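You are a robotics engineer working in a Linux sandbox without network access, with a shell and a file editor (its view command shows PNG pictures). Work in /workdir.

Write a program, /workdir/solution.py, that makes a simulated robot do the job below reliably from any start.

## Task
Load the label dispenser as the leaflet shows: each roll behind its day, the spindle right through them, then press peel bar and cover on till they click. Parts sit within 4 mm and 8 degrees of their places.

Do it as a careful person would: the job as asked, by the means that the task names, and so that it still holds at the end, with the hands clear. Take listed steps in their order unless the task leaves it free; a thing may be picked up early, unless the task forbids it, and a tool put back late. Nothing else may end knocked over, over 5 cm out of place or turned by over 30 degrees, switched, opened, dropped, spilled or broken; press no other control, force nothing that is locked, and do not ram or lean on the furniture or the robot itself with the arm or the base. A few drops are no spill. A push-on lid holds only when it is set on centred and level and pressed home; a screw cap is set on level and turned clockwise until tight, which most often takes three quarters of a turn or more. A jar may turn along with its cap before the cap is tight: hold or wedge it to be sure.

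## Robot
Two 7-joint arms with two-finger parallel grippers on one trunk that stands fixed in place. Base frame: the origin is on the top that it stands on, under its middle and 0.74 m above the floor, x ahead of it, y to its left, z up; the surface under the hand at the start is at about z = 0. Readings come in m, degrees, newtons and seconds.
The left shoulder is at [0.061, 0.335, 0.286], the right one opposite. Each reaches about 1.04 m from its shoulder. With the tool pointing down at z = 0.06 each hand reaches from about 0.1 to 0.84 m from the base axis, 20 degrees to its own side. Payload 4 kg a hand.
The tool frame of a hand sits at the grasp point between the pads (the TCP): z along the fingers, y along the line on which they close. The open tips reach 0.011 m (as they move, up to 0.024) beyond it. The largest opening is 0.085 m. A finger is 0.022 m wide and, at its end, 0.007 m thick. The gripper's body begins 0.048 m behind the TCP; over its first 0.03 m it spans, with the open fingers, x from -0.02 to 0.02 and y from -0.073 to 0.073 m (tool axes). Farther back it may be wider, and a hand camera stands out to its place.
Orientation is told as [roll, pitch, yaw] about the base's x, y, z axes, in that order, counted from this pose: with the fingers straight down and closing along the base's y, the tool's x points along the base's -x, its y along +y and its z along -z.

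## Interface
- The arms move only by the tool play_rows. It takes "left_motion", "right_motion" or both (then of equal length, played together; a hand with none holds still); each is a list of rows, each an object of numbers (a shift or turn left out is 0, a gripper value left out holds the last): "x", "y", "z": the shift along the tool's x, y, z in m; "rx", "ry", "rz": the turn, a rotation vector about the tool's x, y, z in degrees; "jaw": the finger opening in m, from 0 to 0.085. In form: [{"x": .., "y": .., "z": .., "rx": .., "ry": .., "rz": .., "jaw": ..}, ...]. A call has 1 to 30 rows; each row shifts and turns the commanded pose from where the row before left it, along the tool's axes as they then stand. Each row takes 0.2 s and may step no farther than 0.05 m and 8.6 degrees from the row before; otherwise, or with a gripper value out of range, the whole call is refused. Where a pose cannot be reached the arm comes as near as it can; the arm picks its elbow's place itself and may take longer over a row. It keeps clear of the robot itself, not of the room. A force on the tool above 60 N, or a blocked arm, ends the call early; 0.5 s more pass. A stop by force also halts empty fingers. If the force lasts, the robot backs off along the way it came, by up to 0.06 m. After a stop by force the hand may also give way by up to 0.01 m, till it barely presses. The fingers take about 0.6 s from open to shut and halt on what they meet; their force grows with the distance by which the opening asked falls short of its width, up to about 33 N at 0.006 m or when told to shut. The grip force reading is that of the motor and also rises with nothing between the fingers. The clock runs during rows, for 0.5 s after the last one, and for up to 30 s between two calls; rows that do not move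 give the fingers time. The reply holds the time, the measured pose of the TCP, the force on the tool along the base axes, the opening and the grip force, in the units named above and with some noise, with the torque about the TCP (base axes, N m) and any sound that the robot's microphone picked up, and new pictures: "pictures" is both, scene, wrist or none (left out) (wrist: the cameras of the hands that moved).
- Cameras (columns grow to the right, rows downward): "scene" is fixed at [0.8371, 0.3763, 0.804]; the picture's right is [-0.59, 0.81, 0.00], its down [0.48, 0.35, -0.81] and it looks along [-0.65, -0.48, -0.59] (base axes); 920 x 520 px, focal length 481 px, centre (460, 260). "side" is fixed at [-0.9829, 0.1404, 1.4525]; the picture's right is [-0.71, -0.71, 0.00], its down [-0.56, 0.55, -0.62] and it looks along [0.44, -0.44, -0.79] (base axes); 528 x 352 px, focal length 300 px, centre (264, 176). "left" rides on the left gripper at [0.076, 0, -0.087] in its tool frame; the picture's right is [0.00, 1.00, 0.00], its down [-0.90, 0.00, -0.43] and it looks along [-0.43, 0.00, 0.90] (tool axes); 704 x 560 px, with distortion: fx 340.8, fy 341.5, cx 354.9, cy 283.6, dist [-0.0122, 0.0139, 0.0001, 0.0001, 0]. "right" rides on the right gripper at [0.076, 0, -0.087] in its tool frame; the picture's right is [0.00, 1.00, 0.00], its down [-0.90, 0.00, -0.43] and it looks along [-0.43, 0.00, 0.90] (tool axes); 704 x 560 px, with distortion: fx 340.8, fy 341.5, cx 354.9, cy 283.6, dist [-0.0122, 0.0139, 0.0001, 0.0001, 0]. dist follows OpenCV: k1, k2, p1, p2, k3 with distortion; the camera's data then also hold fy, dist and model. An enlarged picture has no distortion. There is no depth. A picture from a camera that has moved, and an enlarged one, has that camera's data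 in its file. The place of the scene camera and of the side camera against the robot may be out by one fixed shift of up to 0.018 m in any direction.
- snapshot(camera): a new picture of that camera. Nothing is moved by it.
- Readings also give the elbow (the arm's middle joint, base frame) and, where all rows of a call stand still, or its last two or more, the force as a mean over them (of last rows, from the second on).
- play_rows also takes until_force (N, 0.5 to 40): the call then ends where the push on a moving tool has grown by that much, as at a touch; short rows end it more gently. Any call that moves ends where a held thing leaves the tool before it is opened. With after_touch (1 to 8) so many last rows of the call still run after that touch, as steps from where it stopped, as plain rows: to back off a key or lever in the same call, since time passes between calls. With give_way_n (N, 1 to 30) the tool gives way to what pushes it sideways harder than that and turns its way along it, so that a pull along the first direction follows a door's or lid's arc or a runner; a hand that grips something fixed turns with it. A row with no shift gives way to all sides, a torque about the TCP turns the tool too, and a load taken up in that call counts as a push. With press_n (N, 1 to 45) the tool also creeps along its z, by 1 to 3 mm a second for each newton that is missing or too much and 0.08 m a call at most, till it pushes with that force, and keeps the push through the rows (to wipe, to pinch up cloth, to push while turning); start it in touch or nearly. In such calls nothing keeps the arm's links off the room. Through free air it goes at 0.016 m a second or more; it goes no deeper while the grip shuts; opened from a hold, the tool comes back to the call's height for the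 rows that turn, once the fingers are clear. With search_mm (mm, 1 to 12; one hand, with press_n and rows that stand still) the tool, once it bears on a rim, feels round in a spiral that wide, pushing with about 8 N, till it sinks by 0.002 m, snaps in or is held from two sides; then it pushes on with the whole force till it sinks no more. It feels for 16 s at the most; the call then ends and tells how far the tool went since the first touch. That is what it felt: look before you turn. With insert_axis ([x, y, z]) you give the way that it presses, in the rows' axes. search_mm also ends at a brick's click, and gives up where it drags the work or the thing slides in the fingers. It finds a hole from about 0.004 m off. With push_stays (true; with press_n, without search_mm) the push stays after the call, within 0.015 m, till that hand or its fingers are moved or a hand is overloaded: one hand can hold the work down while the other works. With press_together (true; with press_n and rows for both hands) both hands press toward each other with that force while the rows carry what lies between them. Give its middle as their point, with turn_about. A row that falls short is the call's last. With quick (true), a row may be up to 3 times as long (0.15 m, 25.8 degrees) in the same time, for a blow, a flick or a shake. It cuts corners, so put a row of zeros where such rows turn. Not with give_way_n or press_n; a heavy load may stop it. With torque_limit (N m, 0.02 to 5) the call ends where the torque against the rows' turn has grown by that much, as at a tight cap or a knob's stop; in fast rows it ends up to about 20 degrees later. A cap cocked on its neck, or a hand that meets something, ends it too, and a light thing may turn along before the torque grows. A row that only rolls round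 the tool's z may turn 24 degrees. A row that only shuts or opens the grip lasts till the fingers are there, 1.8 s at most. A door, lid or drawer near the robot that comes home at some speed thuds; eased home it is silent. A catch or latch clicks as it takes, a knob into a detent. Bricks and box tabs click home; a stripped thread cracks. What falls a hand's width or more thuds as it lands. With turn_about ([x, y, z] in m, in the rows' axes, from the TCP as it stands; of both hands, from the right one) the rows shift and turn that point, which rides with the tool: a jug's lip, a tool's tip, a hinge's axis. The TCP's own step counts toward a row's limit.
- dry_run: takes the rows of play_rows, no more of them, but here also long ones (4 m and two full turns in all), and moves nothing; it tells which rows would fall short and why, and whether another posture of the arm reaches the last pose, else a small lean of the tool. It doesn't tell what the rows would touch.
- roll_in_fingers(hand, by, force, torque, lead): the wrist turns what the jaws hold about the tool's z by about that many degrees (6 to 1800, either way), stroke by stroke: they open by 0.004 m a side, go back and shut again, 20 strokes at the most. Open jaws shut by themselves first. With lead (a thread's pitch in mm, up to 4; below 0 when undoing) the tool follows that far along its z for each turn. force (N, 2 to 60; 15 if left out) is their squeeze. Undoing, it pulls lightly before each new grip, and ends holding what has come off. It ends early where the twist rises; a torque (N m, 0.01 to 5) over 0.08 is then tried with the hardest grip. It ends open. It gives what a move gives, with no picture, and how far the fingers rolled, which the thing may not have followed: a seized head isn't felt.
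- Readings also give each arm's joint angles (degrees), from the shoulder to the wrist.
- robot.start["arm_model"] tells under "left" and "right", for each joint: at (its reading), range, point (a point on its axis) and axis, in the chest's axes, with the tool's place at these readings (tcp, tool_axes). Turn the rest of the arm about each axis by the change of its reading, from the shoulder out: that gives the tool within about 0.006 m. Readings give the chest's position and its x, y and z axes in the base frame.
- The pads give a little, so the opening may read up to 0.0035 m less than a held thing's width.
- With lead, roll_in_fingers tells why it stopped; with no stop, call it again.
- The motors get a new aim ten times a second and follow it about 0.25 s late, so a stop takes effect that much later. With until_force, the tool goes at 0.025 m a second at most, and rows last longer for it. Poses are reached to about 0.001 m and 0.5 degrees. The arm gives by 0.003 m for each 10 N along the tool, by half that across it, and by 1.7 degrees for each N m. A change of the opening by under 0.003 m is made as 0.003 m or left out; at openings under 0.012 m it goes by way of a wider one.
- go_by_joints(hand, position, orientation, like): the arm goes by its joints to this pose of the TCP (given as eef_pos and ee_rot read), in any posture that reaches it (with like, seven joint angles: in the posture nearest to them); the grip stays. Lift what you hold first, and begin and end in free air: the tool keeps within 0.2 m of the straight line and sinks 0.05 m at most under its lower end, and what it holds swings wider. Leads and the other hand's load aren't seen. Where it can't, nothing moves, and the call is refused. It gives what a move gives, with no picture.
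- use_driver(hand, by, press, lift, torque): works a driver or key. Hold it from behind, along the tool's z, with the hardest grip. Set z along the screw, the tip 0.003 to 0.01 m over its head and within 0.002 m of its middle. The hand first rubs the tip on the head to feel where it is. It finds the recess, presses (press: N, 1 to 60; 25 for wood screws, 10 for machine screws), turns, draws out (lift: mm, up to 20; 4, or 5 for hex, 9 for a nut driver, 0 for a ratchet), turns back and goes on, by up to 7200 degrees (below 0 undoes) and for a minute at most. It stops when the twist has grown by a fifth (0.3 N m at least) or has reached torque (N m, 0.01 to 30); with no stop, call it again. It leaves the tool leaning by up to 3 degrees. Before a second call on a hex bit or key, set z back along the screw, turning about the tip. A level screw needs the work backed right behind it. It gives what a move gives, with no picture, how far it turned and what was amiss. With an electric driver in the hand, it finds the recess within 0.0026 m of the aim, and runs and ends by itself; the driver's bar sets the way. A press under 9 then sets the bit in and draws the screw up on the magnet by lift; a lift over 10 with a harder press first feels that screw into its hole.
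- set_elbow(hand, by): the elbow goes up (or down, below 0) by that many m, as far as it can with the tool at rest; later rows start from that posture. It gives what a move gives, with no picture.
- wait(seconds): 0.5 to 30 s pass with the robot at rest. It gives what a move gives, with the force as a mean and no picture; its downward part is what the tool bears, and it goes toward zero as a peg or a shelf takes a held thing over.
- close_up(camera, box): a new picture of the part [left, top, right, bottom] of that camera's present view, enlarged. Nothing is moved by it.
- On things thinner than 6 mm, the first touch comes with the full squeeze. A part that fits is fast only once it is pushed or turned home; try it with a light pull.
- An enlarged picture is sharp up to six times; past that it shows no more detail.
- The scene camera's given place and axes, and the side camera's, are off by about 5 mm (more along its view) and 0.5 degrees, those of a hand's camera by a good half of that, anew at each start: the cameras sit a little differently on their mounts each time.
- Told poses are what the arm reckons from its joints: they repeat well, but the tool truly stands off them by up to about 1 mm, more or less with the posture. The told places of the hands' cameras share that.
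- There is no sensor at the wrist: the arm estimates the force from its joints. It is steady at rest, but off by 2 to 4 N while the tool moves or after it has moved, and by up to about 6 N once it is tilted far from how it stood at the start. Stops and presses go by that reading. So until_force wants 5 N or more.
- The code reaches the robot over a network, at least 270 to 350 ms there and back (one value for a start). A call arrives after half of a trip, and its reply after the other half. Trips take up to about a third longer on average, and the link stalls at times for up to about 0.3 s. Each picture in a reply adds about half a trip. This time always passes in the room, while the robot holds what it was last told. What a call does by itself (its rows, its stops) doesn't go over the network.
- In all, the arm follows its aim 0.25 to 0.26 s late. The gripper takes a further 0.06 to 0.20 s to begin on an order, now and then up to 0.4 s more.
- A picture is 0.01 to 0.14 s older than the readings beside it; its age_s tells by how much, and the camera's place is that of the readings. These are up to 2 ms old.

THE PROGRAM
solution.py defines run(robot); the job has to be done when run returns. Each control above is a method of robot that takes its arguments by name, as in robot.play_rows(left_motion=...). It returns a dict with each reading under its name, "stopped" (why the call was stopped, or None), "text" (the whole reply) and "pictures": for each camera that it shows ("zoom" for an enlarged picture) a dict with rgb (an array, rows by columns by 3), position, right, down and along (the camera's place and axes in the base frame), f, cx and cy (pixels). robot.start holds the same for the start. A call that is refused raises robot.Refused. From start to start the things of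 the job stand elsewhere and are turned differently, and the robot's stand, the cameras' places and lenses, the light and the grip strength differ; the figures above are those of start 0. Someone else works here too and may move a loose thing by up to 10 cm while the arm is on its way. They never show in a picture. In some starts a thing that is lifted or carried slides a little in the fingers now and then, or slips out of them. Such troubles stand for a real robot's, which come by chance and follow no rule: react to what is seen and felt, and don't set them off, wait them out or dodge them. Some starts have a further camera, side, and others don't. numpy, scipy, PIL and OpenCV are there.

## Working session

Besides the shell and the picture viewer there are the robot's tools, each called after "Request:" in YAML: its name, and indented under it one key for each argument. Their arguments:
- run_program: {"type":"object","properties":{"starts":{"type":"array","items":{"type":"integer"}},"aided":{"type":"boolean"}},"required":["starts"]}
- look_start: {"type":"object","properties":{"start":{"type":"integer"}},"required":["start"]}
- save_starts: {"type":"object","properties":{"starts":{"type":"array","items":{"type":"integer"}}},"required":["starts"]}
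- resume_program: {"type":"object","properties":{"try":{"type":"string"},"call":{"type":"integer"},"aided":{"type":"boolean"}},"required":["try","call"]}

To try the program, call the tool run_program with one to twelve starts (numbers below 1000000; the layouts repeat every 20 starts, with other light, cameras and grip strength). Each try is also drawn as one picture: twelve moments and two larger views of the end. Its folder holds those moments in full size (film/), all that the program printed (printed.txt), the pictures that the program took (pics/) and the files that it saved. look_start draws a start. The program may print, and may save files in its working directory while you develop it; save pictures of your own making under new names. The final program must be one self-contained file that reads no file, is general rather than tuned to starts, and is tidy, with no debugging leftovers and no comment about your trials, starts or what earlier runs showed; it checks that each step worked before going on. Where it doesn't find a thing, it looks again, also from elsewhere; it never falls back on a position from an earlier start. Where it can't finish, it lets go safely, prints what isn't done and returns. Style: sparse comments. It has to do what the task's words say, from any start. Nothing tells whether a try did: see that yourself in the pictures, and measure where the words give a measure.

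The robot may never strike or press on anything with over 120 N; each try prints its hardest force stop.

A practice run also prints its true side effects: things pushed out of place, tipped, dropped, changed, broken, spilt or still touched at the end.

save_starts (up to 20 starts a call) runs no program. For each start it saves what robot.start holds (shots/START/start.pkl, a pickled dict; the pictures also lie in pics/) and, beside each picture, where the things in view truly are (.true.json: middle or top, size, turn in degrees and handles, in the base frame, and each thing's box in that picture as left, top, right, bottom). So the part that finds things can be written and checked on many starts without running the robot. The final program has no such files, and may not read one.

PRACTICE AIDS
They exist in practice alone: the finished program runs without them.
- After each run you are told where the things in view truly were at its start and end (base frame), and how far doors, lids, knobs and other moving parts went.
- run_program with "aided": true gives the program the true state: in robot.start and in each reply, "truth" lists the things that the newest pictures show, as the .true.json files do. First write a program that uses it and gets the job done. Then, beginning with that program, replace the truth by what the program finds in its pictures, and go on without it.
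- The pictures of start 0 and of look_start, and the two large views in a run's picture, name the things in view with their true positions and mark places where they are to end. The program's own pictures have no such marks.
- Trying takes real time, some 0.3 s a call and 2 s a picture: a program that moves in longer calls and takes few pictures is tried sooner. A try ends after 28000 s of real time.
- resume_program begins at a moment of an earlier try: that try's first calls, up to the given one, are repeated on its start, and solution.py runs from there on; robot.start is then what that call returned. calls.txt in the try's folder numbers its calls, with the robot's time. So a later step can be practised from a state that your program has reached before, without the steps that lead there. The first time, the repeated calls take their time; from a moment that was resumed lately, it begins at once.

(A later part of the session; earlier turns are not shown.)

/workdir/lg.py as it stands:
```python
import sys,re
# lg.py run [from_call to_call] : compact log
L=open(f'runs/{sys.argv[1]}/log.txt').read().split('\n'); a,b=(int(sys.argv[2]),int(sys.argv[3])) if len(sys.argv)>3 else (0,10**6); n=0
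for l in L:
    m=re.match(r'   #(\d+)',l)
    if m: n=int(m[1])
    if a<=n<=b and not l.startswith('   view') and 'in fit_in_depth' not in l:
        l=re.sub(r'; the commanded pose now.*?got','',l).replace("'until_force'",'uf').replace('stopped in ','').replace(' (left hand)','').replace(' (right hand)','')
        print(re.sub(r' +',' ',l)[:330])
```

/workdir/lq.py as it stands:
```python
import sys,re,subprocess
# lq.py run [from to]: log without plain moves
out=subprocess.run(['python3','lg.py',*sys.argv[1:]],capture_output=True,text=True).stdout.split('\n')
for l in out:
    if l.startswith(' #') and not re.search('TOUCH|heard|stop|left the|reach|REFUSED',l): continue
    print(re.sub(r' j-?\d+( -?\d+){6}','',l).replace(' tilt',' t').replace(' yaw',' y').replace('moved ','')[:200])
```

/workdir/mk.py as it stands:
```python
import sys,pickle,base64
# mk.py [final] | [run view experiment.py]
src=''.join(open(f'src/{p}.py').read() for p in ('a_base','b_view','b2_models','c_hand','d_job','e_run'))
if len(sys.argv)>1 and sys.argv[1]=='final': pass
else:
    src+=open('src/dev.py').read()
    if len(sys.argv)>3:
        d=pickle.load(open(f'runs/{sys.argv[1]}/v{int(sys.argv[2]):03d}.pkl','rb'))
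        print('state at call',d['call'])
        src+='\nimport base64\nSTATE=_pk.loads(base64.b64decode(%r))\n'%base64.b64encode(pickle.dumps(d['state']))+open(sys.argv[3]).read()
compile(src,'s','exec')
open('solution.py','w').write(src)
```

```bash
cd /workdir && python3 lq.py 035_start12 | tail -42; python3 mk.py
```

```text
fit spindle in inspect v[2]: [ 310.2 -320.6 14.4] y 89.16 t 0.73 q=0.94 [-2.7 2.9 -3.2 0. -0.4 -0.4]
fit spindle in inspect v[2, 3]: [ 313.1 -317.8 19.3] y 89.81 t -0.33 rolled 0 q=0.88
fit spindle in grasp v[4]: [ 313.2 -317.6 18.9] y 89.50 t -0.02 q=0.75 [ 0.2 -0.2 -0.4 -0. -0. -0.3]
fit spindle in grasp v[5]: [ 313. -318.1 18.2] y 89.59 t -0.00 q=0.71 [-0.5 0.1 -0.7 -0. -0. 0.1]
fit spindle in line_up v[6, 7, 8, 9]: [ 279.2 -285.4 36.2] y 90.09 t -5.08 q=0.90 [ 1.1 1. 0.5 -0. 5.2 0.2]
fit dispenser in check_dispenser v[6, 7, 8, 9]: [256.1 96.8 7.6] y -90.36 t 0.00 q=0.76 [-0. 0.4 -0.6 0. 0. -0.1]
fit spindle in line_up v[10, 11, 12, 13]: [ 280. -285.7 35.1] y 89.42 t -0.28 q=0.95 [ 0.9 -0.2 0.8 -0. 0.3 -0.1]
fit dispenser in check_dispenser v[10, 11, 12, 13]: [256. 97. 7.3] y -90.42 t 0.00 q=0.86 [-0.2 -0.1 -0.3 0. 0. -0.1]
PRINT spindle: test release at 0.180
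fit dispenser in see_dispenser v[14]: [256. 95.2 7.8] y -90.54 t 0.00 q=0.87 [ 1.8 0. -0.2 0. 0. -0.1]
fit spindle in grasp v[17]: [ 278.6 -209.9 9.5] y 88.83 t 7.62 q=0.96 [ 0.6 0.1 0.3 0. -0. -0.4]
 #55 t=527 r [ 282.2 -217.8 35.4] [-8.1, 7.8, -91.0] {uf: 7} F[0.2, 0.2, 1.3] w26.4 row 5: TOUCH
 #56 t=528 r [ 282.8 -217.8 35.4] [-8.0, 7.8, -91.1] {uf: 7} F[0.5, -0.8, 1.1] w26.4 row 1: TOUCH
PRINT spindle: the fingers met something
fit dispenser in see_dispenser v[18]: [256.2 95.2 7.6] y -90.55 t 0.00 q=0.91 [-0.1 0.2 -0.4 0. 0. -0. ]
fit spindle in grasp v[21]: [ 266.4 -209.6 9. ] y 85.19 t 7.91 q=1.00 [ 0.8 0. 1.1 0. -0. -0.3]
fit spindle in grasp v[22]: [ 266.4 -209.8 9.5] y 84.78 t 7.86 q=0.96 [-0.1 0.1 0.5 -0. -0. -0.4]
PRINT spindle: test release at 0.100
fit dispenser in see_dispenser v[23]: [256.2 95.3 7.6] y -90.58 t 0.00 q=0.89 [-0.1 -0. -0.4 0. 0. -0. ]
fit spindle in grasp v[26]: [ 281.1 -133. 22.1] y 89.47 t 6.07 q=0.96 [ 0.3 0.4 -0.5 -0. -0. -0.6]
fit spindle in grasp v[27]: [ 281.2 -133.3 21.8] y 89.29 t 6.08 q=0.96 [-0.4 -0.1 -0.3 -0. -0. -0.2]
PRINT spindle: test release at 0.018
fit dispenser in see_dispenser v[28]: [255.9 95.2 7.9] y -90.57 t 0.00 q=0.91 [ 0.1 -0.3 -0.1 0. 0. 0. ]
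fit spindle in grasp v[31]: [281.4 -49.6 34.2] y 89.81 t 0.01 q=0.89 [-0.1 0.1 0.9 -0. -0. -0.1]
fit spindle in grasp v[32]: [281.6 -48.7 35.1] y 89.56 t 0.01 q=0.78 [ 0.9 -0.2 0.9 -0. -0. -0.3]
fit dispenser in check_dispenser v[33]: [256.5 96.1 8. ] y -90.55 t 0.00 q=1.00 [-0.9 0.7 0.1 0. 0. 0. ]
fit dispenser in check_dispenser v[34]: [257. 96.1 7.8] y -90.53 t 0.00 q=0.28 [-0. 0.5 -0.1 0. 0. 0. ]
fit spindle in knob_gap v[34]: [281.8 -33.2 35.1] y 89.48 t -0.00 q=0.71 [-1.1 0.3 -0.1 -0. 0. 0. ]
cpu 10 s
```

Request:
run_program:
  starts: [20,29,33,36,38]
  aided: false

```text
start 20: the program ran to its end; ended at 912 s after 487 calls; force stops 0; side effects: none; picture: runs/036_start20/film.png
truly, at the start (base frame, m): label dispenser middle [0.28, -0.039, 0.032], turned 151.0 degrees; monday label roll middle [0.244, 0.243, 0.034], turned 7.0 degrees; tuesday label roll middle [0.339, 0.17, 0.034], turned 7.0 degrees; wednesday label roll middle [0.319, 0.336, 0.034], turned 7.0 degrees; thursday label roll middle [0.251, 0.187, 0.034], turned 7.0 degrees; friday label roll middle [0.326, 0.281, 0.034], turned 7.0 degrees; saturday label roll middle [0.237, 0.298, 0.034], turned 7.0 degrees; sunday label roll middle [0.332, 0.225, 0.034], turned 7.0 degrees; roll spindle middle [0.312, -0.322, 0.021], turned 179.0 degrees; peel bar middle [0.346, -0.32, 0.023], turned -91.0 degrees; dispenser cover middle [0.413, -0.321, 0.025], turned -91.0 degrees; label dispenser leaflet middle [0.581, -0.036, 0.133], turned -87.0 degrees; parts rest middle [0.371, -0.32, 0.01], turned -91.0 degrees; roll board middle [0.286, 0.248, 0.007], turned -83.0 degrees
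truly, at the end (base frame, m): label dispenser middle [0.256, -0.033, 0.032], turned -90.0 degrees; monday label roll middle [0.283, 0.057, 0.036], turned 0.0 degrees; tuesday label roll middle [0.283, 0.027, 0.035], turned 180.0 degrees; wednesday label roll middle [0.283, -0.002, 0.035], turned 180.0 degrees; thursday label roll middle [0.283, -0.033, 0.035], turned 0.0 degrees; friday label roll middle [0.283, -0.063, 0.035], turned 180.0 degrees; saturday label roll middle [0.283, -0.093, 0.035], turned 0.0 degrees; sunday label roll middle [0.282, -0.123, 0.035], turned 180.0 degrees; roll spindle middle [0.283, -0.047, 0.034], turned 180.0 degrees; peel bar middle [0.227, -0.031, 0.028], turned -90.0 degrees; dispenser cover middle [0.414, -0.321, 0.025], turned -91.0 degrees; parts rest middle [0.372, -0.32, 0.01], turned -91.0 degrees; green t-shirt middle [0.392, -0.728, 0.044], its own corners (two of the hem, then the upper outer ends) [[0.297, -0.737, 0.005], [0.402, -0.708, 0.002], [0.311, -0.857, 0.012], [0.322, -0.668, 0.001]], the middle of its top edge [0.503, -0.76, 0.005], 12% lying open; roll board middle [0.285, 0.248, 0.007], turned -83.0 degrees; end bung middle [0.395, 0.457, -0.165], turned -180.0 degrees
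truly, parts that move: brown delivery carton back wall turns from 90 (shut) to 0 (open) degrees: 178 at the start, 178 to 178 on the way, 178 at the end; brown delivery carton back top flap turns from 90 (shut) to 0 (open) degrees: 0 at the start, 0 to 0 on the way, 0 at the end; brown delivery carton left wall turns from 90 (shut) to 0 (open) degrees: 2 at the start, 2 to 2 on the way, 2 at the end; brown delivery carton left top flap turns from 90 (shut) to 0 (open) degrees: 0 at the start, 0 to 0 on the way, 0 at the end
peel bar: it does not click
peel bar: it does not click
peel bar: it does not click
peel bar: it does not click
peel bar: it does not click
Not done: peel bar, cover

start 29: the program ran to its end; ended at 568 s after 311 calls; force stops 0; side effects: none; picture: runs/036_start29/film.png
truly, at the start (base frame, m): label dispenser middle [0.262, 0.038, 0.032], turned -102.0 degrees; monday label roll middle [0.237, 0.305, 0.034], turned 7.0 degrees; tuesday label roll middle [0.332, 0.231, 0.034], turned 7.0 degrees; wednesday label roll middle [0.313, 0.398, 0.034], turned 7.0 degrees; thursday label roll middle [0.244, 0.249, 0.034], turned 7.0 degrees; friday label roll middle [0.319, 0.342, 0.034], turned 7.0 degrees; saturday label roll middle [0.231, 0.36, 0.034], turned 7.0 degrees; sunday label roll middle [0.326, 0.287, 0.034], turned 7.0 degrees; roll spindle middle [0.304, -0.269, 0.021], turned -178.0 degrees; peel bar middle [0.338, -0.265, 0.023], turned -88.0 degrees; dispenser cover middle [0.405, -0.263, 0.025], turned -88.0 degrees; label dispenser leaflet middle [0.546, 0.143, 0.133], turned -86.0 degrees; roll board middle [0.28, 0.31, 0.007], turned -83.0 degrees; parts rest middle [0.363, -0.264, 0.01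], turned -88.0 degrees; rinse pipe middle [0.52, 0.4, -0.155], turned -90.0 degrees
truly, at the end (base frame, m): label dispenser middle [0.256, 0.036, 0.032], turned -90.0 degrees; monday label roll middle [0.282, 0.125, 0.035], turned 0.0 degrees; tuesday label roll middle [0.282, 0.095, 0.035], turned -180.0 degrees; wednesday label roll middle [0.283, 0.065, 0.035], turned 180.0 degrees; thursday label roll middle [0.283, 0.036, 0.036], turned 0.0 degrees; friday label roll middle [0.283, 0.006, 0.035], turned 180.0 degrees; saturday label roll middle [0.283, -0.025, 0.035], turned 0.0 degrees; sunday label roll middle [0.283, -0.054, 0.035], turned -180.0 degrees; roll spindle middle [0.283, 0.023, 0.034], turned -180.0 degrees; peel bar middle [0.227, 0.036, 0.023], turned -90.0 degrees; dispenser cover middle [0.283, 0.036, 0.065], turned -90.0 degrees; green t-shirt middle [0.392, -0.678, 0.044], its own corners (two of the hem, then the upper outer ends) [[0.297, -0.687, 0.005], [0.402, -0.658, 0.002], [0.311, -0.807, 0.012], [0.322, -0.618, 0.001]], the middle of its top edge [0.503, -0.71, 0.005], 12% lying open; parts rest middle [0.363, -0.264, 0.01], turned -88.0 degrees; roll board middle [0.28, 0.31, 0.007], turned -83.0 degrees; label dispenser leaflet middle [0.546, 0.143, 0.133], turned -86.0 degrees; rinse pipe middle [0.52, 0.4, -0.155], turned -90.0 degrees
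truly, parts that move: brown delivery carton back wall turns from 90 (shut) to 0 (open) degrees: 178 at the start, 178 to 178 on the way, 178 at the end; brown delivery carton back bottom flap turns from 90 (shut) to 0 (open) degrees: 0 at the start, 0 to 0 on the way, 0 at the end; brown delivery carton left wall turns from 90 (shut) to 0 (open) degrees: 2 at the start, 2 to 2 on the way, 2 at the end; brown delivery carton left bottom flap turns from 90 (shut) to 0 (open) degrees: 0 at the start, 0 to 0 on the way, 0 at the end

start 33: the program ran to its end; ended at 614 s after 323 calls; force stops 0; side effects: none; picture: runs/036_start33/film.png
truly, at the start (base frame, m): label dispenser middle [0.289, 0.144, 0.032], turned -72.0 degrees; monday label roll middle [0.257, 0.416, 0.034], turned -5.0 degrees; tuesday label roll middle [0.335, 0.325, 0.034], turned -5.0 degrees; wednesday label roll middle [0.349, 0.493, 0.034], turned -5.0 degrees; thursday label roll middle [0.252, 0.36, 0.034], turned -5.0 degrees; friday label roll middle [0.345, 0.437, 0.034], turned -5.0 degrees; saturday label roll middle [0.261, 0.472, 0.034], turned -5.0 degrees; sunday label roll middle [0.34, 0.381, 0.034], turned -5.0 degrees; roll spindle middle [0.304, -0.164, 0.021], turned -177.0 degrees; peel bar middle [0.338, -0.16, 0.023], turned -87.0 degrees; dispenser cover middle [0.405, -0.157, 0.025], turned -87.0 degrees; label dispenser leaflet middle [0.583, 0.139, 0.133], turned -89.0 degrees; parts rest middle [0.363, -0.159, 0.01], turned -87.0 degrees; roll board middle [0.299, 0.413, 0.007], turned -95.0 degrees
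truly, at the end (base frame, m): label dispenser middle [0.257, 0.147, 0.032], turned -90.0 degrees; monday label roll middle [0.283, 0.236, 0.035], turned 0.0 degrees; tuesday label roll middle [0.283, 0.206, 0.035], turned -180.0 degrees; wednesday label roll middle [0.284, 0.176, 0.035], turned -180.0 degrees; thursday label roll middle [0.284, 0.146, 0.036], turned 0.0 degrees; friday label roll middle [0.284, 0.116, 0.035], turned -180.0 degrees; saturday label roll middle [0.284, 0.086, 0.035], turned 0.0 degrees; sunday label roll middle [0.284, 0.056, 0.035], turned -180.0 degrees; roll spindle middle [0.284, 0.133, 0.034], turned -180.0 degrees; peel bar middle [0.228, 0.147, 0.023], turned -90.0 degrees; dispenser cover middle [0.284, 0.147, 0.065], turned -90.0 degrees; green t-shirt middle [0.392, -0.578, 0.044], its own corners (two of the hem, then the upper outer ends) [[0.297, -0.587, 0.005], [0.402, -0.558, 0.002], [0.311, -0.707, 0.012], [0.322, -0.518, 0.001]], the middle of its top edge [0.503, -0.61, 0.005], 12% lying open; roll board middle [0.3, 0.413, 0.007], turned -95.0 degrees; label dispenser leaflet middle [0.583, 0.139, 0.133], turned -89.0 degrees; parts rest middle [0.364, -0.159, 0.01], turned -87.0 degrees
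truly, parts that move: brown delivery carton back wall turns from 90 (shut) to 0 (open) degrees: 178 at the start, 178 to 178 on the way, 178 at the end; brown delivery carton back top flap turns from 90 (shut) to 0 (open) degrees: 0 at the start, 0 to 0 on the way, 0 at the end; brown delivery carton left wall turns from 90 (shut) to 0 (open) degrees: 2 at the start, 2 to 2 on the way, 2 at the end; brown delivery carton left top flap turns from 90 (shut) to 0 (open) degrees: 0 at the start, 0 to 0 on the way, 0 at the end

start 36: the program ran to its end; ended at 899 s after 478 calls; force stops 0; side effects: none; picture: runs/036_start36/film.png
truly, at the start (base frame, m): label dispenser middle [0.251, -0.065, 0.032], turned -103.0 degrees; monday label roll middle [0.246, 0.214, 0.034], turned 2.0 degrees; tuesday label roll middle [0.335, 0.133, 0.034], turned 2.0 degrees; wednesday label roll middle [0.329, 0.301, 0.034], turned 2.0 degrees; thursday label roll middle [0.248, 0.158, 0.034], turned 2.0 degrees; friday label roll middle [0.331, 0.245, 0.034], turned 2.0 degrees; saturday label roll middle [0.244, 0.27, 0.034], turned 2.0 degrees; sunday label roll middle [0.333, 0.189, 0.034], turned 2.0 degrees; roll spindle middle [0.309, -0.399, 0.021], turned 178.0 degrees; peel bar middle [0.344, -0.398, 0.023], turned -92.0 degrees; dispenser cover middle [0.411, -0.4, 0.025], turned -92.0 degrees; label dispenser leaflet middle [0.542, 0.0, 0.133], turned -102.0 degrees; roll board middle [0.289, 0.215, 0.007], turned -88.0 degrees; parts rest middle [0.369, -0.398, 0.01], turned -92.0 degrees
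truly, at the end (base frame, m): label dispenser middle [0.256, -0.065, 0.032], turned -90.0 degrees; monday label roll middle [0.283, 0.025, 0.035], turned 0.0 degrees; tuesday label roll middle [0.283, -0.004, 0.035], turned 180.0 degrees; wednesday label roll middle [0.283, -0.035, 0.035], turned 180.0 degrees; thursday label roll middle [0.283, -0.064, 0.035], turned 180.0 degrees; friday label roll middle [0.283, -0.094, 0.035], turned 180.0 degrees; saturday label roll middle [0.282, -0.125, 0.036], turned 0.0 degrees; sunday label roll middle [0.282, -0.154, 0.035], turned 180.0 degrees; roll spindle middle [0.283, -0.079, 0.034], turned 180.0 degrees; peel bar middle [0.227, -0.065, 0.023], turned -90.0 degrees; dispenser cover middle [0.283, -0.065, 0.065], turned -90.0 degrees; parts rest middle [0.369, -0.398, 0.01], turned -92.0 degrees; roll board middle [0.288, 0.215, 0.007], turned -88.0 degrees; green t-shirt middle [0.392, -0.778, 0.044], its own corners (two of the hem, then the upper outer ends) [[0.297, -0.787, 0.005], [0.402, -0.758, 0.002], [0.311, -0.907, 0.012], [0.322, -0.718, 0.001]], the middle of its top edge [0.503, -0.81, 0.005], 12% lying open
peel bar: it does not click
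peel bar: it does not click
peel bar: it does not click
peel bar: it does not click

start 38: the program ran to its end; ended at 599 s after 317 calls; force stops 0; side effects: none; picture: runs/036_start38/film.png
truly, at the start (base frame, m): label dispenser middle [0.257, 0.055, 0.032], turned -136.0 degrees; monday label roll middle [0.245, 0.306, 0.034], turned 1.0 degrees; tuesday label roll middle [0.332, 0.224, 0.034], turned 1.0 degrees; wednesday label roll middle [0.329, 0.392, 0.034], turned 1.0 degrees; thursday label roll middle [0.245, 0.25, 0.034], turned 1.0 degrees; friday label roll middle [0.33, 0.336, 0.034], turned 1.0 degrees; saturday label roll middle [0.244, 0.362, 0.034], turned 1.0 degrees; sunday label roll middle [0.331, 0.28, 0.034], turned 1.0 degrees; roll spindle middle [0.316, -0.272, 0.021], turned 180.0 degrees; peel bar middle [0.35, -0.27, 0.023], turned -90.0 degrees; dispenser cover middle [0.417, -0.27, 0.025], turned -90.0 degrees; label dispenser leaflet middle [0.571, 0.118, 0.133], turned -97.0 degrees; roll board middle [0.288, 0.307, 0.007], turned -89.0 degrees; parts rest middle [0.375, -0.27, 0.01], turned -90.0 degrees; rinse pipe middle [0.52, 0.4, -0.155], turned -90.0 degrees
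truly, at the end (base frame, m): label dispenser middle [0.255, 0.029, 0.032], turned -90.0 degrees; monday label roll middle [0.282, 0.12, 0.036], turned 0.0 degrees; tuesday label roll middle [0.282, 0.089, 0.035], turned -180.0 degrees; wednesday label roll middle [0.282, 0.059, 0.035], turned 180.0 degrees; thursday label roll middle [0.282, 0.029, 0.036], turned 0.0 degrees; friday label roll middle [0.282, -0.001, 0.035], turned 180.0 degrees; saturday label roll middle [0.282, -0.032, 0.036], turned 0.0 degrees; sunday label roll middle [0.282, -0.061, 0.035], turned -180.0 degrees; roll spindle middle [0.282, 0.015, 0.034], turned -180.0 degrees; peel bar middle [0.226, 0.029, 0.023], turned -90.0 degrees; dispenser cover middle [0.282, 0.029, 0.065], turned -90.0 degrees; green t-shirt middle [0.392, -0.678, 0.044], its own corners (two of the hem, then the upper outer ends) [[0.297, -0.687, 0.005], [0.402, -0.658, 0.002], [0.311, -0.807, 0.012], [0.322, -0.618, 0.001]], the middle of its top edge [0.503, -0.71, 0.005], 12% lying open; parts rest middle [0.375, -0.27, 0.01], turned -90.0 degrees; roll board middle [0.287, 0.307, 0.007], turned -89.0 degrees; label dispenser leaflet middle [0.571, 0.118, 0.133], turned -97.0 degrees; rinse pipe middle [0.52, 0.4, -0.155], turned -90.0 degrees
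```

```bash
cd /workdir && python3 lg.py 036_start20 | awk '/fit peel bar/{p=1} p' | sed -E 's/ j-?[0-9]+( -?[0-9]+){6}//' | head -90 | cut -c1-200
```

```text
fit peel bar in inspect v[71]: [ 347.2 -320.3 21.4] yaw -90.26 tilt 1.23 q=1.00 moved [-0.9 0.7 3.2 -0. 0.5 0.5]
 #296 t=575 r [ 348.2 -356.3 188.8] [-0.2, 25.7, -90.3] F[3.2, -0.6, 2.5] w85.3 
fit peel bar in inspect v[71, 72]: [ 346.8 -321.3 20.8] yaw -90.85 tilt 0.15 rolled 0 q=0.99
 #298 t=579 r [ 347.3 -291. 112.5] [-0.1, 0.1, -90.7] F[0.8, -1.5, -0.5] w22.4 
 #299 t=581 r [ 346.8 -291.2 77.6] [-0.1, 0.2, -90.8] {uf: 7} F[1.2, 0.1, 1.0] w22.4 
fit peel bar in grasp v[73]: [ 346.8 -320.5 22.3] yaw -90.85 tilt 0.08 q=1.00 moved [-0.8 0. 1.5 0. -0.1 0. ]
 #301 t=584 r [ 347.3 -290.3 39.5] [-0.1, 0.2, -90.8] {uf: 7} F[1.4, -0.5, -0.7] w22.4 
fit peel bar in grasp v[74]: [ 346.8 -320.3 22.2] yaw -90.85 tilt 0.07 q=1.00 moved [-0.2 -0. -0.1 -0. 0. 0. ]
 #303 t=586 r [ 347.4 -290. 39.7] [-0.1, 0.1, -90.7] F[1.2, 0.0, -1.0] w12.0 
 #304 t=587 r [ 347.2 -289.8 51.3] [-0.1, 0.2, -90.8] F[2.1, 0.5, -1.0] w12.0 
 #305 t=589 r [ 347.5 -289.7 94.8] [-0.1, 0.2, -90.7] F[1.0, -0.6, -1.0] w12.0 
 #306 t=592 r [ 228. -290. 95.4] [-7.0, -1.2, -89.9] F[1.9, 0.7, -1.2] w12.0 
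 #307 t=596 r [227.3 -3.4 95.4] [-0.2, 0.5, -89.9] F[2.7, 0.6, -1.2] w12.0 
 #308 t=597 r [227.2 -4.2 71.2] [-0.2, 0.5, -89.8] {uf: 7} F[1.6, 0.7, 0.9] w12.0 
fit peel bar in check_hold v[75]: [227.4 -34.6 53.5] yaw -89.91 tilt 0.00 slid [ 0. -0.4 -0.5 -0. 0. -0.1]
fit dispenser in check_dispenser v[75]: [256.6 -33.5 8.1] yaw -90.11 tilt 0.00 q=0.73 moved [-0.7 -0.1 0.1 0. 0. -0.1]
 #310 t=599 r [227.7 -4.8 66.3] [0.0, -2.4, -89.9] F[0.6, 2.0, -0.8] w12.0 
 #311 t=601 r [227.3 -5.2 49.8] [0.0, -2.4, -89.9] {uf: 7} F[1.0, 0.4, 0.3] w12.0 
 #312 t=603 r [227.8 -1.2 49.9] [-0.1, -2.6, -90.0] F[1.4, -3.3, 1.3] w12.0 
 #313 t=604 r [227.5 -1.3 49.9] [0.1, 0.5, -89.9] F[1.6, 0.8, -0.4] w12.0 
 #314 t=606 r [227.4 -0.7 47.3] [0.0, 1.0, -90.1] {uf: 8} F[1.0, 0.0, 0.4] w12.0 row 3: TOUCH
 #315 t=607 r [227.7 -0.9 47.8] [-0.3, 0.3, -90.1] {uf: 8} F[1.8, 0.8, -0.1] w12.0 row 2: TOUCH
 #316 t=610 r [227.5 -0.5 45.2] [0.0, 0.9, -90.0] {uf: 30} F[1.4, 1.0, 1.6] w12.0 row 11: TOUCH
 #317 t=611 r [227.8 -1.2 45.4] [-0.2, 0.7, -90.1] F[0.9, -0.6, 1.9] w12.0 
 #318 t=613 r [227.3 -0.9 50.7] [-0.2, 0.4, -90.1] {uf: 6} F[3.0, -0.1, -1.5] w12.0 
 #319 t=617 r [227.9 -0.4 45.1] [-0.2, 0.4, -90.1] {uf: 40} F[1.9, 1.1, 0.4] w12.0 row 17: TOUCH
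 #320 t=618 r [227.9 -0.6 45.2] [-0.2, 0.4, -90.1] F[2.7, -0.8, -0.5] w12.0 
 #321 t=620 r [227.9 -1.6 50.6] [-0.2, 0.4, -90.1] {uf: 6} F[2.1, 0.0, 0.0] w12.0 
 #322 t=622 r [227.9 -1.6 50.5] [-0.2, 0.4, -90.1] F[2.3, 0.0, 0.5] w17.6 
 #323 t=623 r [227.2 -1.4 62.8] [-0.2, 0.5, -90.1] F[1.0, 0.7, -1.2] w17.6 
 #324 t=625 r [227.7 -1.8 125.8] [-0.2, 0.5, -90.1] F[0.8, -0.8, -1.1] w17.6 
 #325 t=627 r [227.2 -32.6 124.8] [0.0, 0.2, -90.1] F[1.2, 1.7, 2.0] w0.0 
 #326 t=630 r [227.2 -32.5 62.2] [-0.1, 0.0, -90.1] {uf: 7} F[1.2, -0.2, 0.9] w0.0 
 #327 t=634 r [227.6 -32.5 58.5] [0.1, 0.3, -90.2] {uf: 40} F[1.9, 0.4, 3.5] w0.0 row 14: TOUCH
 #328 t=635 r [227.3 -32.6 61.4] [0.1, 0.3, -90.1] F[0.5, 0.3, -0.9] w0.0 
 #329 t=637 r [227. -33.3 129.8] [0.1, 0.3, -90.2] F[3.2, 1.4, -2.0] w0.0 
PRINT peel bar: it does not click
 #330 t=638 r [226.9 -32.9 139.7] [0.1, 0.3, -90.2] F[0.5, 0.0, -0.4] w0.0 
 #331 t=640 r [247.4 -38.7 169.3] [-3.7, 14.5, -91.0] F[1.2, 0.0, 0.0] w85.3 
fit dispenser in see_dispenser v[76]: [256.7 -34.2 8. ] yaw -90.17 tilt 0.00 q=0.92 moved [ 0.6 0.2 -0. 0. 0. -0.1]
 #333 t=642 r [307.3 -70.1 171.2] [-30.5, 22.7, -102.5] F[3.0, -0.3, 1.5] w85.3 
fit peel bar in inspect v[77]: [228.9 -31.9 26.5] yaw -89.92 tilt -0.67 q=0.92 moved [-1.6 1.8 3.4 -0. 0.7 0.2]
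 #335 t=645 r [251.2 -30.9 197.6] [-7.5, 12.8, -92.5] F[1.4, -0.8, 0.5] w85.3 
fit peel bar in inspect v[77, 78]: [228.4 -32.6 25.7] yaw -90.53 tilt -1.70 rolled 0 q=0.83
fit peel bar in inspect v[77, 78]: [226.6 -31.6 22.4] yaw -90.65 tilt -1.98 rolled 90 q=0.67
 #337 t=650 r [228.5 -2.5 117.5] [-0.1, 0.4, -90.6] F[3.3, -0.4, 0.0] w22.4 
 #338 t=653 r [228.4 -1.9 82.3] [-0.1, 0.4, -90.6] {uf: 7} F[1.6, 0.5, 1.8] w22.4 
fit peel bar in grasp v[79]: [228.4 -32.3 23.2] yaw -90.78 tilt -0.08 q=0.86 moved [-0.3 0. -2.6 0. 0.1 -0.3]
 #340 t=656 r [228.7 -1.6 40.8] [-0.1, 0.4, -90.6] {uf: 7} F[1.6, 0.6, 1.4] w22.4 
fit peel bar in grasp v[80]: [228.3 -31.9 27.1] yaw -90.76 tilt -0.11 q=0.93 moved [-0.4 -0.1 3.9 0. 0. 0. ]
 #342 t=658 r [228.7 -1.6 41. ] [-0.1, 0.4, -90.6] F[0.8, 0.7, 1.6] w12.0 
 #343 t=659 r [228.5 -1.8 52.5] [-0.1, 0.5, -90.6] F[1.1, 0.6, -1.5] w12.0 
 #344 t=661 r [228.3 -1.8 91.4] [-0.1, 0.4, -90.6] F[1.7, 0.1, -1.1] w12.0 
 #345 t=662 r [227.4 -2.3 90.9] [-0.1, 0.5, -90.1] F[1.1, 1.2, -1.9] w12.0 
 #346 t=664 r [227. -3.4 90.9] [-0.1, 0.5, -90.1] F[1.7, 0.9, -1.0] w12.0 
 #347 t=666 r [226.3 -3.8 66.5] [-0.1, 0.4, -90.1] {uf: 7} F[0.7, 0.5, 0.5] w12.0 
fit peel bar in check_hold v[81]: [226.8 -34.8 55.2] yaw -90.14 tilt 0.06 slid [-0.2 -0.4 1.9 0. 0. 0. ]
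fit dispenser in check_dispenser v[81]: [256.7 -33.7 8.1] yaw -90.16 tilt 0.00 q=0.74 moved [-0.5 -0. 0.1 0. 0. 0. ]
 #349 t=668 r [228.1 -5.4 59.1] [-0.2, -2.6, -90.1] F[2.1, 0.4, 0.4] w12.0 
 #350 t=669 r [228. -5.5 43. ] [-0.2, -2.6, -90.1] {uf: 7} F[0.7, 0.6, -0.2] w12.0 
 #351 t=671 r [228. -1.7 42.7] [-0.2, -2.7, -90.1] F[1.8, -3.0, -1.1] w12.0 
 #352 t=672 r [227.8 -1.4 43.2] [0.0, 0.6, -90.2] F[1.4, 0.3, 0.7] w12.0 
 #353 t=674 r [227.6 -1.7 40.9] [-0.1, 0.4, -90.1] {uf: 8} F[2.3, -1.0, -0.1] w12.0 row 3: TOUCH
 #354 t=675 r [227.5 -1.8 40.9] [-0.1, 0.4, -90.1] {uf: 8} F[2.0, -1.2, 0.3] w12.0 row 2: TOUCH
 #355 t=678 r [227.4 -1.5 40.8] [0.0, 0.4, -90.0] {uf: 30} F[-0.5, 1.1, -0.7] w12.0 row 10: TOUCH
 #356 t=679 r [227.4 -1.6 40.8] [0.0, 0.4, -90.0] F[1.4, -1.2, -0.5] w12.0 
 #357 t=681 r [227.7 -1.8 46.3] [-0.1, 0.6, -90.0] {uf: 6} F[0.5, 1.4, -1.5] w12.0 
 #358 t=685 r [227.5 -1.5 40.7] [-0.1, 0.4, -90.1] {uf: 40} F[1.2, 0.7, 2.0] w12.0 row 17: TOUCH
 #359 t=686 r [227.5 -1.6 40.7] [-0.1, 0.4, -90.0] F[0.5, 0.3, 0.9] w12.0 
 #360 t=688 r [227.9 -2.2 46.6] [0.0, 0.5, -90.0] {uf: 6} F[0.6, 0.9, -1.2] w12.0 
 #361 t=690 r [227.9 -2.2 46.5] [0.0, 0.4, -90.0] F[1.3, 1.1, -1.5] w18.4 
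 #362 t=691 r [227.9 -2.1 58.7] [0.0, 0.4, -90.0] F[1.5, -0.5, -1.4] w18.4 
 #363 t=693 r [228.3 -1.9 121.3] [0.0, 0.5, -90.0] F[0.5, -0.2, -1.0] w18.4 
 #364 t=694 r [227.9 -34.3 124.4] [0.0, 0.5, -90.1] F[1.2, -0.4, -0.5] w0.0 
 #365 t=698 r [227.3 -33.8 61.8] [-0.1, 0.4, -90.0] {uf: 7} F[1.6, 0.3, 0.4] w0.0 
 #366 t=701 r [227.8 -33.8 58.2] [0.1, 0.8, -89.9] {uf: 40} F[2.5, -0.5, 3.3] w0.0 row 14: TOUCH
 #367 t=702 r [227.7 -33.4 62. ] [-0.2, 0.1, -89.9] F[2.4, -0.3, -1.3] w0.0 
 #368 t=704 r [227.6 -33.7 130.1] [-0.1, 0.2, -90.0] F[1.3, -0.2, -1.2] w0.0 
PRINT peel bar: it does not click
 #369 t=705 r [226.8 -34. 139.7] [-0.2, 0.2, -89.9] F[1.5, -0.3, -1.4] w0.0 
 #370 t=707 r [248.2 -39.1 169.3] [-3.7, 14.5, -91.0] F[1.2, -0.6, 1.1] w85.3 
fit dispenser in see_dispenser v[82]: [256.9 -34.2 8.2] yaw -90.16 tilt 0.00 q=0.94 moved [0.5 0.3 0.2 0. 0. 0. ]
 #372 t=710 r [307.7 -70.9 170.8] [-30.8, 22.2, -102.7] F[3.5, -0.3, 0.3] w85.3 
fit peel bar in inspect v[83]: [228.8 -32. 26.3] yaw -89.73 tilt -0.53 q=0.93 moved [-1.6 1.6 3.2 -0. 0.5 0.4]
 #374 t=713 r [250.4 -30.6 197.4] [-7.3, 13.0, -92.2] F[2.7, -1.7, -0.1] w85.3 
fit peel bar in inspect v[83, 84]: [227.7 -32.6 24.3] yaw -90.54 tilt -1.97 rolled 0 q=0.88
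fit peel bar in inspect v[83, 84]: [229. -33.2 26.7] yaw -90.54 tilt -1.92 rolled 90 q=0.74
 #376 t=719 r [228.1 -2.4 120.8] [0.0, 0.2, -90.6] F[3.6, 0.0, -0.5] w21.6 
 #377 t=721 r [227.9 -2.9 85. ] [0.0, 0.2, -90.6] {uf: 7} F[2.0, 1.3, 0.7] w21.6 
fit peel bar in grasp v[85]: [228.2 -32.6 23.1] yaw -90.70 tilt -0.07 q=0.81 moved [ 0. 0.5 -1.2 0. 0.1 -0.2]
```

```bash
cd /workdir && cat show.py; ls runs/036_start20 | head -20; ls runs/036_start20/film
```

```text
import sys,pickle,cv2,numpy as np
def im(run,i):
    d=pickle.load(open(f'runs/{run}/v{i:03d}.pkl','rb')); return cv2.imdecode(d['picture']['rgb'],1)[:,:,::-1]
def sheet(ims,cols,w,out='tmp/a.png'):
    h=int(w*560/704); ims=[cv2.resize(np.ascontiguousarray(i),(w,h),interpolation=cv2.INTER_AREA) for i in ims]
    while len(ims)%cols: ims.append(ims[0]*0)
    cv2.imwrite(out,np.vstack([np.hstack(ims[i:i+cols]) for i in range(0,len(ims),cols)]))
if __name__=='__main__':
    # show.py cols width run:i,i,i ...
    ims=[]
    for a in sys.argv[3:]:
        r,l=a.split(':'); ims+=[im(r,int(i)) for i in l.split(',')]
    sheet(ims,int(sys.argv[1]),int(sys.argv[2]))
calls.txt
film
film.png
log.txt
pics
printed.txt
solution.py
v001.pkl
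v002.pkl
v003.pkl
v004.pkl
v005.pkl
v006.pkl
v007.pkl
v008.pkl
v009.pkl
v010.pkl
v011.pkl
v012.pkl
v013.pkl
00_0s.png
01_45s.png
02_74s.png
03_112s.png
04_162s.png
05_226s.png
06_283s.png
07_394s.png
08_545s.png
09_710s.png
10_789s.png
11_912s.png
```

```bash
cd /workdir && python3 show.py 2 800 036_start20:75,76,77,78; python3 lg.py 036_start36 | awk '/fit peel bar/{p=1} p' | sed -E 's/ j-?[0-9]+( -?[0-9]+){6}//' | grep -E "fit|PRINT|TOUCH|heard|F\[.*,-3|uf: 6" | cut -c1-160 | head -90
```

```text
fit peel bar in inspect v[74]: [ 344.2 -397.2 21.5] yaw -91.90 tilt 0.20 q=1.00 moved [-6.8 2. 9.7 0. -0. 0.1]
fit peel bar in inspect v[74, 75]: [ 344. -397.5 21.3] yaw -92.06 tilt -0.09 rolled 0 q=1.00
fit peel bar in grasp v[76]: [ 343.3 -397.3 21.3] yaw -92.06 tilt 0.00 q=1.00 moved [-0.2 -0.7 0. -0. -0. 0. ]
fit peel bar in grasp v[77]: [ 343.3 -397.3 21.7] yaw -92.08 tilt 0.01 q=1.00 moved [ 0.1 -0. 0.3 -0. -0. -0. ]
fit peel bar in check_hold v[78]: [226.4 -65.8 54.5] yaw -90.07 tilt -0.12 slid [-0.4 -0.8 1. -0. 0. 0.2]
fit dispenser in check_dispenser v[78]: [255.5 -65.3 8.1] yaw -90.36 tilt 0.00 q=0.60 moved [ 0.1 -1.5 0. 0. 0. -0. ]
 #287 t=555 r [227. -33.6 44.1] [0.5, 0.1, -90.3] {uf: 8} F[0.8, 0.0, 1.4] w11.9 row 3: TOUCH
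 #288 t=557 r [227. -33.3 44. ] [0.4, 0.2, -90.3] {uf: 8} F[-0.3, 0.9, 2.1] w11.9 row 2: TOUCH
 #289 t=559 r [227.2 -33.1 43.9] [0.5, 0.2, -90.4] {uf: 30} F[-1.3, -0.5, 1.6] w11.9 row 10: TOUCH
 #291 t=563 r [227.2 -33.7 49.9] [0.5, 0.3, -90.3] {uf: 6} F[-2.0, 0.7, -0.3] w11.9 
 #292 t=566 r [227.1 -32.5 43.9] [0.4, 0.3, -90.4] {uf: 40} F[0.5, -0.5, 1.4] w11.9 row 15: TOUCH
 #294 t=570 r [226.9 -34.1 49.8] [0.5, 0.3, -90.4] {uf: 6} F[0.5, -1.0, 0.6] w11.9 
 #300 t=583 r [226.8 -65.1 58.7] [0.0, 0.5, -90.2] {uf: 40} F[-0.6, -1.4, 4.5] w0.0 row 14: TOUCH
PRINT peel bar: it does not click
fit dispenser in see_dispenser v[79]: [255.7 -65.2 8.1] yaw -90.24 tilt 0.00 q=0.83 moved [-0. 0.2 0.1 0. 0. 0.1]
fit peel bar in inspect v[80]: [227. -62.8 26.8] yaw -89.63 tilt -0.47 q=0.93 moved [-2.3 1. 3.7 -0. 0.5 0.7]
fit peel bar in inspect v[80, 81]: [225.3 -65. 23.6] yaw -90.13 tilt -1.27 rolled 0 q=0.73
fit peel bar in inspect v[80, 81]: [226.9 -64.3 26.7] yaw -90.54 tilt -2.00 rolled 90 q=0.69
fit peel bar in grasp v[82]: [226.1 -63.9 27.1] yaw -90.67 tilt -0.03 q=0.92 moved [-1.1 0.9 3.5 0. 0. -0.5]
fit peel bar in grasp v[83]: [226.3 -64.1 27.9] yaw -90.70 tilt -0.06 q=0.96 moved [ 0.2 0.2 0.8 -0. 0. -0. ]
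fit peel bar in check_hold v[84]: [226.3 -65.7 54.4] yaw -90.02 tilt -0.03 slid [-0.2 -0.7 1.3 -0. 0. 0.2]
fit dispenser in check_dispenser v[84]: [255.1 -64.8 8.2] yaw -90.15 tilt 0.00 q=0.69 moved [-0.5 -0.6 0.1 0. 0. 0.1]
 #327 t=627 r [226.4 -33.7 44.6] [-0.2, 0.0, -90.2] {uf: 8} F[-2.2, 0.3, 1.8] w11.9 row 3: TOUCH
 #328 t=628 r [226.6 -33.7 44.7] [-0.2, -0.1, -90.2] {uf: 8} F[0.2, -1.5, 1.4] w11.9 row 2: TOUCH
 #329 t=631 r [226.8 -33.3 44.5] [-0.2, -0.1, -90.2] {uf: 30} F[0.9, -1.5, 3.3] w11.9 row 10: TOUCH
 #331 t=634 r [226.4 -34.1 50.1] [-0.2, 0.0, -90.2] {uf: 6} F[0.8, 0.3, 1.8] w11.9 
 #332 t=639 r [226.6 -33.9 42.4] [-0.2, 0.0, -90.2] {uf: 40} F[-2.0, 0.7, 0.0] w11.9 row 18: TOUCH
 #334 t=642 r [226.4 -33.8 49. ] [-0.2, 0.0, -90.2] {uf: 6} F[-1.4, -0.8, 0.6] w11.9 
 #340 t=656 r [225.8 -64.8 58.5] [0.1, 0.5, -90.2] {uf: 40} F[-2.0, -1.6, 6.3] w0.0 row 15: TOUCH
PRINT peel bar: it does not click
fit dispenser in see_dispenser v[85]: [255.8 -65. 8.1] yaw -90.27 tilt 0.00 q=0.87 moved [ 0.2 0.6 0.1 0. 0. -0.1]
fit peel bar in inspect v[86]: [227. -62.3 27. ] yaw -89.10 tilt -0.42 q=0.91 moved [-2.4 1.4 3.8 -0. 0.4 1.1]
fit peel bar in inspect v[86, 87]: [225.1 -64.8 23.3] yaw -89.68 tilt -1.51 rolled 0 q=0.74
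fit peel bar in inspect v[86, 87]: [226.7 -63.5 26.5] yaw -89.88 tilt -1.78 rolled 90 q=0.67
fit peel bar in grasp v[88]: [226.2 -63.9 26.9] yaw -90.17 tilt -0.03 q=0.96 moved [-0.9 1.1 3.6 0. 0. -0.5]
fit peel bar in grasp v[89]: [226.1 -63.9 27.8] yaw -90.24 tilt -0.05 q=0.94 moved [ 0.1 -0.1 0.9 0. 0. -0.1]
fit peel bar in check_hold v[90]: [226.1 -65.1 55.5] yaw -89.96 tilt 0.02 slid [-0.6 -0.7 1.9 0. -0. 0.3]
fit dispenser in check_dispenser v[90]: [255.7 -65. 8.1] yaw -90.29 tilt 0.00 q=0.67 moved [ 0. -0.1 0. 0. 0. -0. ]
 #366 t=697 r [227.4 -32.6 44.2] [-0.1, -0.2, -90.5] {uf: 8} F[0.6, -0.4, 2.0] w11.9 row 3: TOUCH
 #367 t=698 r [227.5 -32.9 44.2] [-0.1, -0.2, -90.6] {uf: 8} F[-0.4, -0.3, 0.6] w11.9 row 2: TOUCH
 #368 t=701 r [227.5 -32.5 44. ] [-0.1, -0.3, -90.5] {uf: 30} F[0.3, -0.5, 1.9] w11.9 row 9: TOUCH
 #370 t=704 r [227.4 -33.3 49.8] [0.0, 0.2, -90.5] {uf: 6} F[-1.5, 0.1, 0.3] w11.9 
 #371 t=708 r [227.7 -33.4 43.2] [0.0, 0.1, -90.5] {uf: 40} F[-0.5, -0.3, 2.2] w11.9 row 16: TOUCH
 #373 t=712 r [227.7 -33.3 50. ] [0.0, 0.2, -90.5] {uf: 6} F[-0.6, -0.4, 2.5] w11.9 
 #379 t=725 r [226.5 -64. 58.8] [0.3, 0.2, -90.4] {uf: 40} F[-1.1, -0.2, 4.1] w0.0 row 14: TOUCH
PRINT peel bar: it does not click
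fit dispenser in see_dispenser v[91]: [255.9 -65.1 8.2] yaw -90.23 tilt 0.00 q=0.84 moved [0.1 0.2 0.2 0. 0. 0.1]
fit peel bar in inspect v[92]: [227.7 -62.7 26.9] yaw -90.16 tilt -0.79 q=0.94 moved [-2.2 1.4 3.9 0. 0.8 0.1]
fit peel bar in inspect v[92, 93]: [225.8 -64.6 23.6] yaw -90.58 tilt -1.47 rolled 0 q=0.73
fit peel bar in inspect v[92, 93]: [227.6 -63.8 27. ] yaw -90.91 tilt -2.15 rolled 90 q=0.71
fit peel bar in grasp v[94]: [226.8 -64. 26.9] yaw -91.07 tilt -0.03 q=0.96 moved [-0.7 1. 3.3 -0. 0. -0.5]
fit peel bar in grasp v[95]: [226.9 -64. 28.1] yaw -91.14 tilt -0.06 q=0.96 moved [ 0. 0.1 1.2 -0. 0. -0.1]
fit peel bar in check_hold v[96]: [226.5 -65.6 54. ] yaw -89.69 tilt -0.10 slid [-0.5 -0.6 0.4 0. 0. 0.7]
fit dispenser in check_dispenser v[96]: [255.6 -64.9 8.3] yaw -90.24 tilt 0.00 q=0.68 moved [-0.2 -0.4 0.1 0. 0. -0. ]
 #405 t=767 r [227.5 -33. 44.5] [0.3, 0.0, -90.6] {uf: 8} F[0.0, 2.0, 3.7] w11.9 row 3: TOUCH
 #406 t=768 r [227.5 -33.1 44.5] [0.3, 0.0, -90.6] {uf: 8} F[-1.9, 0.5, 1.3] w11.9 row 2: TOUCH
 #407 t=771 r [227.6 -32.6 44.4] [0.3, 0.0, -90.6] {uf: 30} F[-1.2, 0.0, 3.5] w11.9 row 10: TOUCH
 #409 t=774 r [227.1 -33. 50.4] [0.3, 0.1, -90.6] {uf: 6} F[0.4, -0.1, 1.6] w11.9 
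 #410 t=779 r [227.2 -32.6 43.6] [0.4, 0.1, -90.6] {uf: 40} F[0.0, 0.3, 1.8] w11.9 row 17: TOUCH
 #412 t=782 r [227.3 -33.1 49.4] [-0.1, 0.2, -90.6] {uf: 6} F[-1.3, -0.6, 2.0] w11.9 
 #418 t=795 r [226.4 -64. 58.6] [0.4, 0.6, -90.5] {uf: 40} F[2.0, 0.2, 6.2] w0.0 row 13: TOUCH
PRINT peel bar: it does not click
fit dispenser in see_dispenser v[97]: [255.8 -65.1 8.1] yaw -90.25 tilt 0.00 q=0.84 moved [ 0.2 0.3 0.1 0. 0. -0. ]
fit peel bar in inspect v[98]: [228. -61.5 28.3] yaw -89.38 tilt -0.53 q=0.90 moved [-3.3 1.9 5.1 -0. 0.5 0.9]
fit peel bar in inspect v[98, 99]: [226.1 -61.7 25.1] yaw -90.47 tilt -2.46 rolled 0 q=0.73
fit peel bar in inspect v[98, 99]: [227.4 -62.1 27.5] yaw -90.30 tilt -1.98 rolled 90 q=0.67
fit peel bar in grasp v[100]: [226.5 -62.5 27.3] yaw -90.40 tilt -2.45 q=0.97 moved [ 0.7 0.4 2.2 0. -0. 0.1]
fit peel bar in grasp v[101]: [226.8 -62.3 27.3] yaw -90.43 tilt -2.45 q=1.00 moved [-0.1 0.3 -0. -0. -0. -0. ]
fit peel bar in check_hold v[102]: [225.8 -64.3 52.8] yaw -90.12 tilt 0.06 slid [-0.5 -0.8 -0.5 0. 0. 0.3]
fit dispenser in check_dispenser v[102]: [254.9 -64.7 8.2] yaw -90.16 tilt 0.00 q=0.70 moved [-0.4 -0.9 0.1 0. 0. 0.1]
 #445 t=839 r [226.4 -35.2 39.8] [-0.1, 0.1, -90.4] {uf: 30} F[-1.4, -4.2, 3.8] w11.9 heard: snap | row 11: TOUCH
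fit dispenser in see_dispenser v[103]: [255.5 -64.9 8. ] yaw -90.25 tilt 0.00 q=0.84 moved [ 0.2 0.5 -0. 0. 0. -0.1]
fit peel bar in sits v[103]: [225.3 -63.8 20.6] yaw -89.91 tilt 1.50 q=0.78 moved [-1. -0.7 -2.3 0. -1.5 0.3]
fit cover in inspect v[104]: [ 410.5 -398.9 35.6] yaw -91.99 tilt 0.44 q=1.00 moved [-0.3 -0. 0.3 0. -0. 0.5]
fit cover in inspect v[104, 105]: [ 410.7 -399.8 34.1] yaw -91.65 tilt 1.50 rolled 0 q=0.95
fit cover in grasp v[106]: [ 410.5 -399.2 35.7] yaw -92.02 tilt 0.01 q=1.00 moved [-0.5 -0.2 1.6 -0. -0. -0.4]
fit cover in grasp v[107]: [ 410.3 -399.2 35.6] yaw -91.97 tilt 0.02 q=1.00 moved [-0.1 -0.2 -0.1 0. -0. 0.1]
fit cover in check_hold v[108]: [281.6 -64.9 104.9] yaw -90.19 tilt 0.08 slid [-0. -0.8 -0.1 0. 0. 0.2]
fit dispenser in check_dispenser v[108]: [255.8 -64.8 8.1] yaw -90.22 tilt 0.00 q=0.65 moved [-0.1 0.3 0.1 0. 0. 0. ]
 #471 t=886 r [282.1 -64.2 67.4] [-0.1, 0.0, -90.2] {uf: 30} F[-4.2, 0.5, 3.2] w62.9 heard: snap | row 11: TOUCH
fit dispenser in see_dispenser v[109]: [255.5 -64.9 7.9] yaw -90.19 tilt 0.00 q=0.83 moved [ 0.1 -0.3 -0.1 0. 0. 0. ]
fit cover in sits v[109]: [281.6 -64.8 74.8] yaw -89.76 tilt -0.41 q=0.95 moved [-0.3 -0.2 -0.6 -0. 0.4 0.4]
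```

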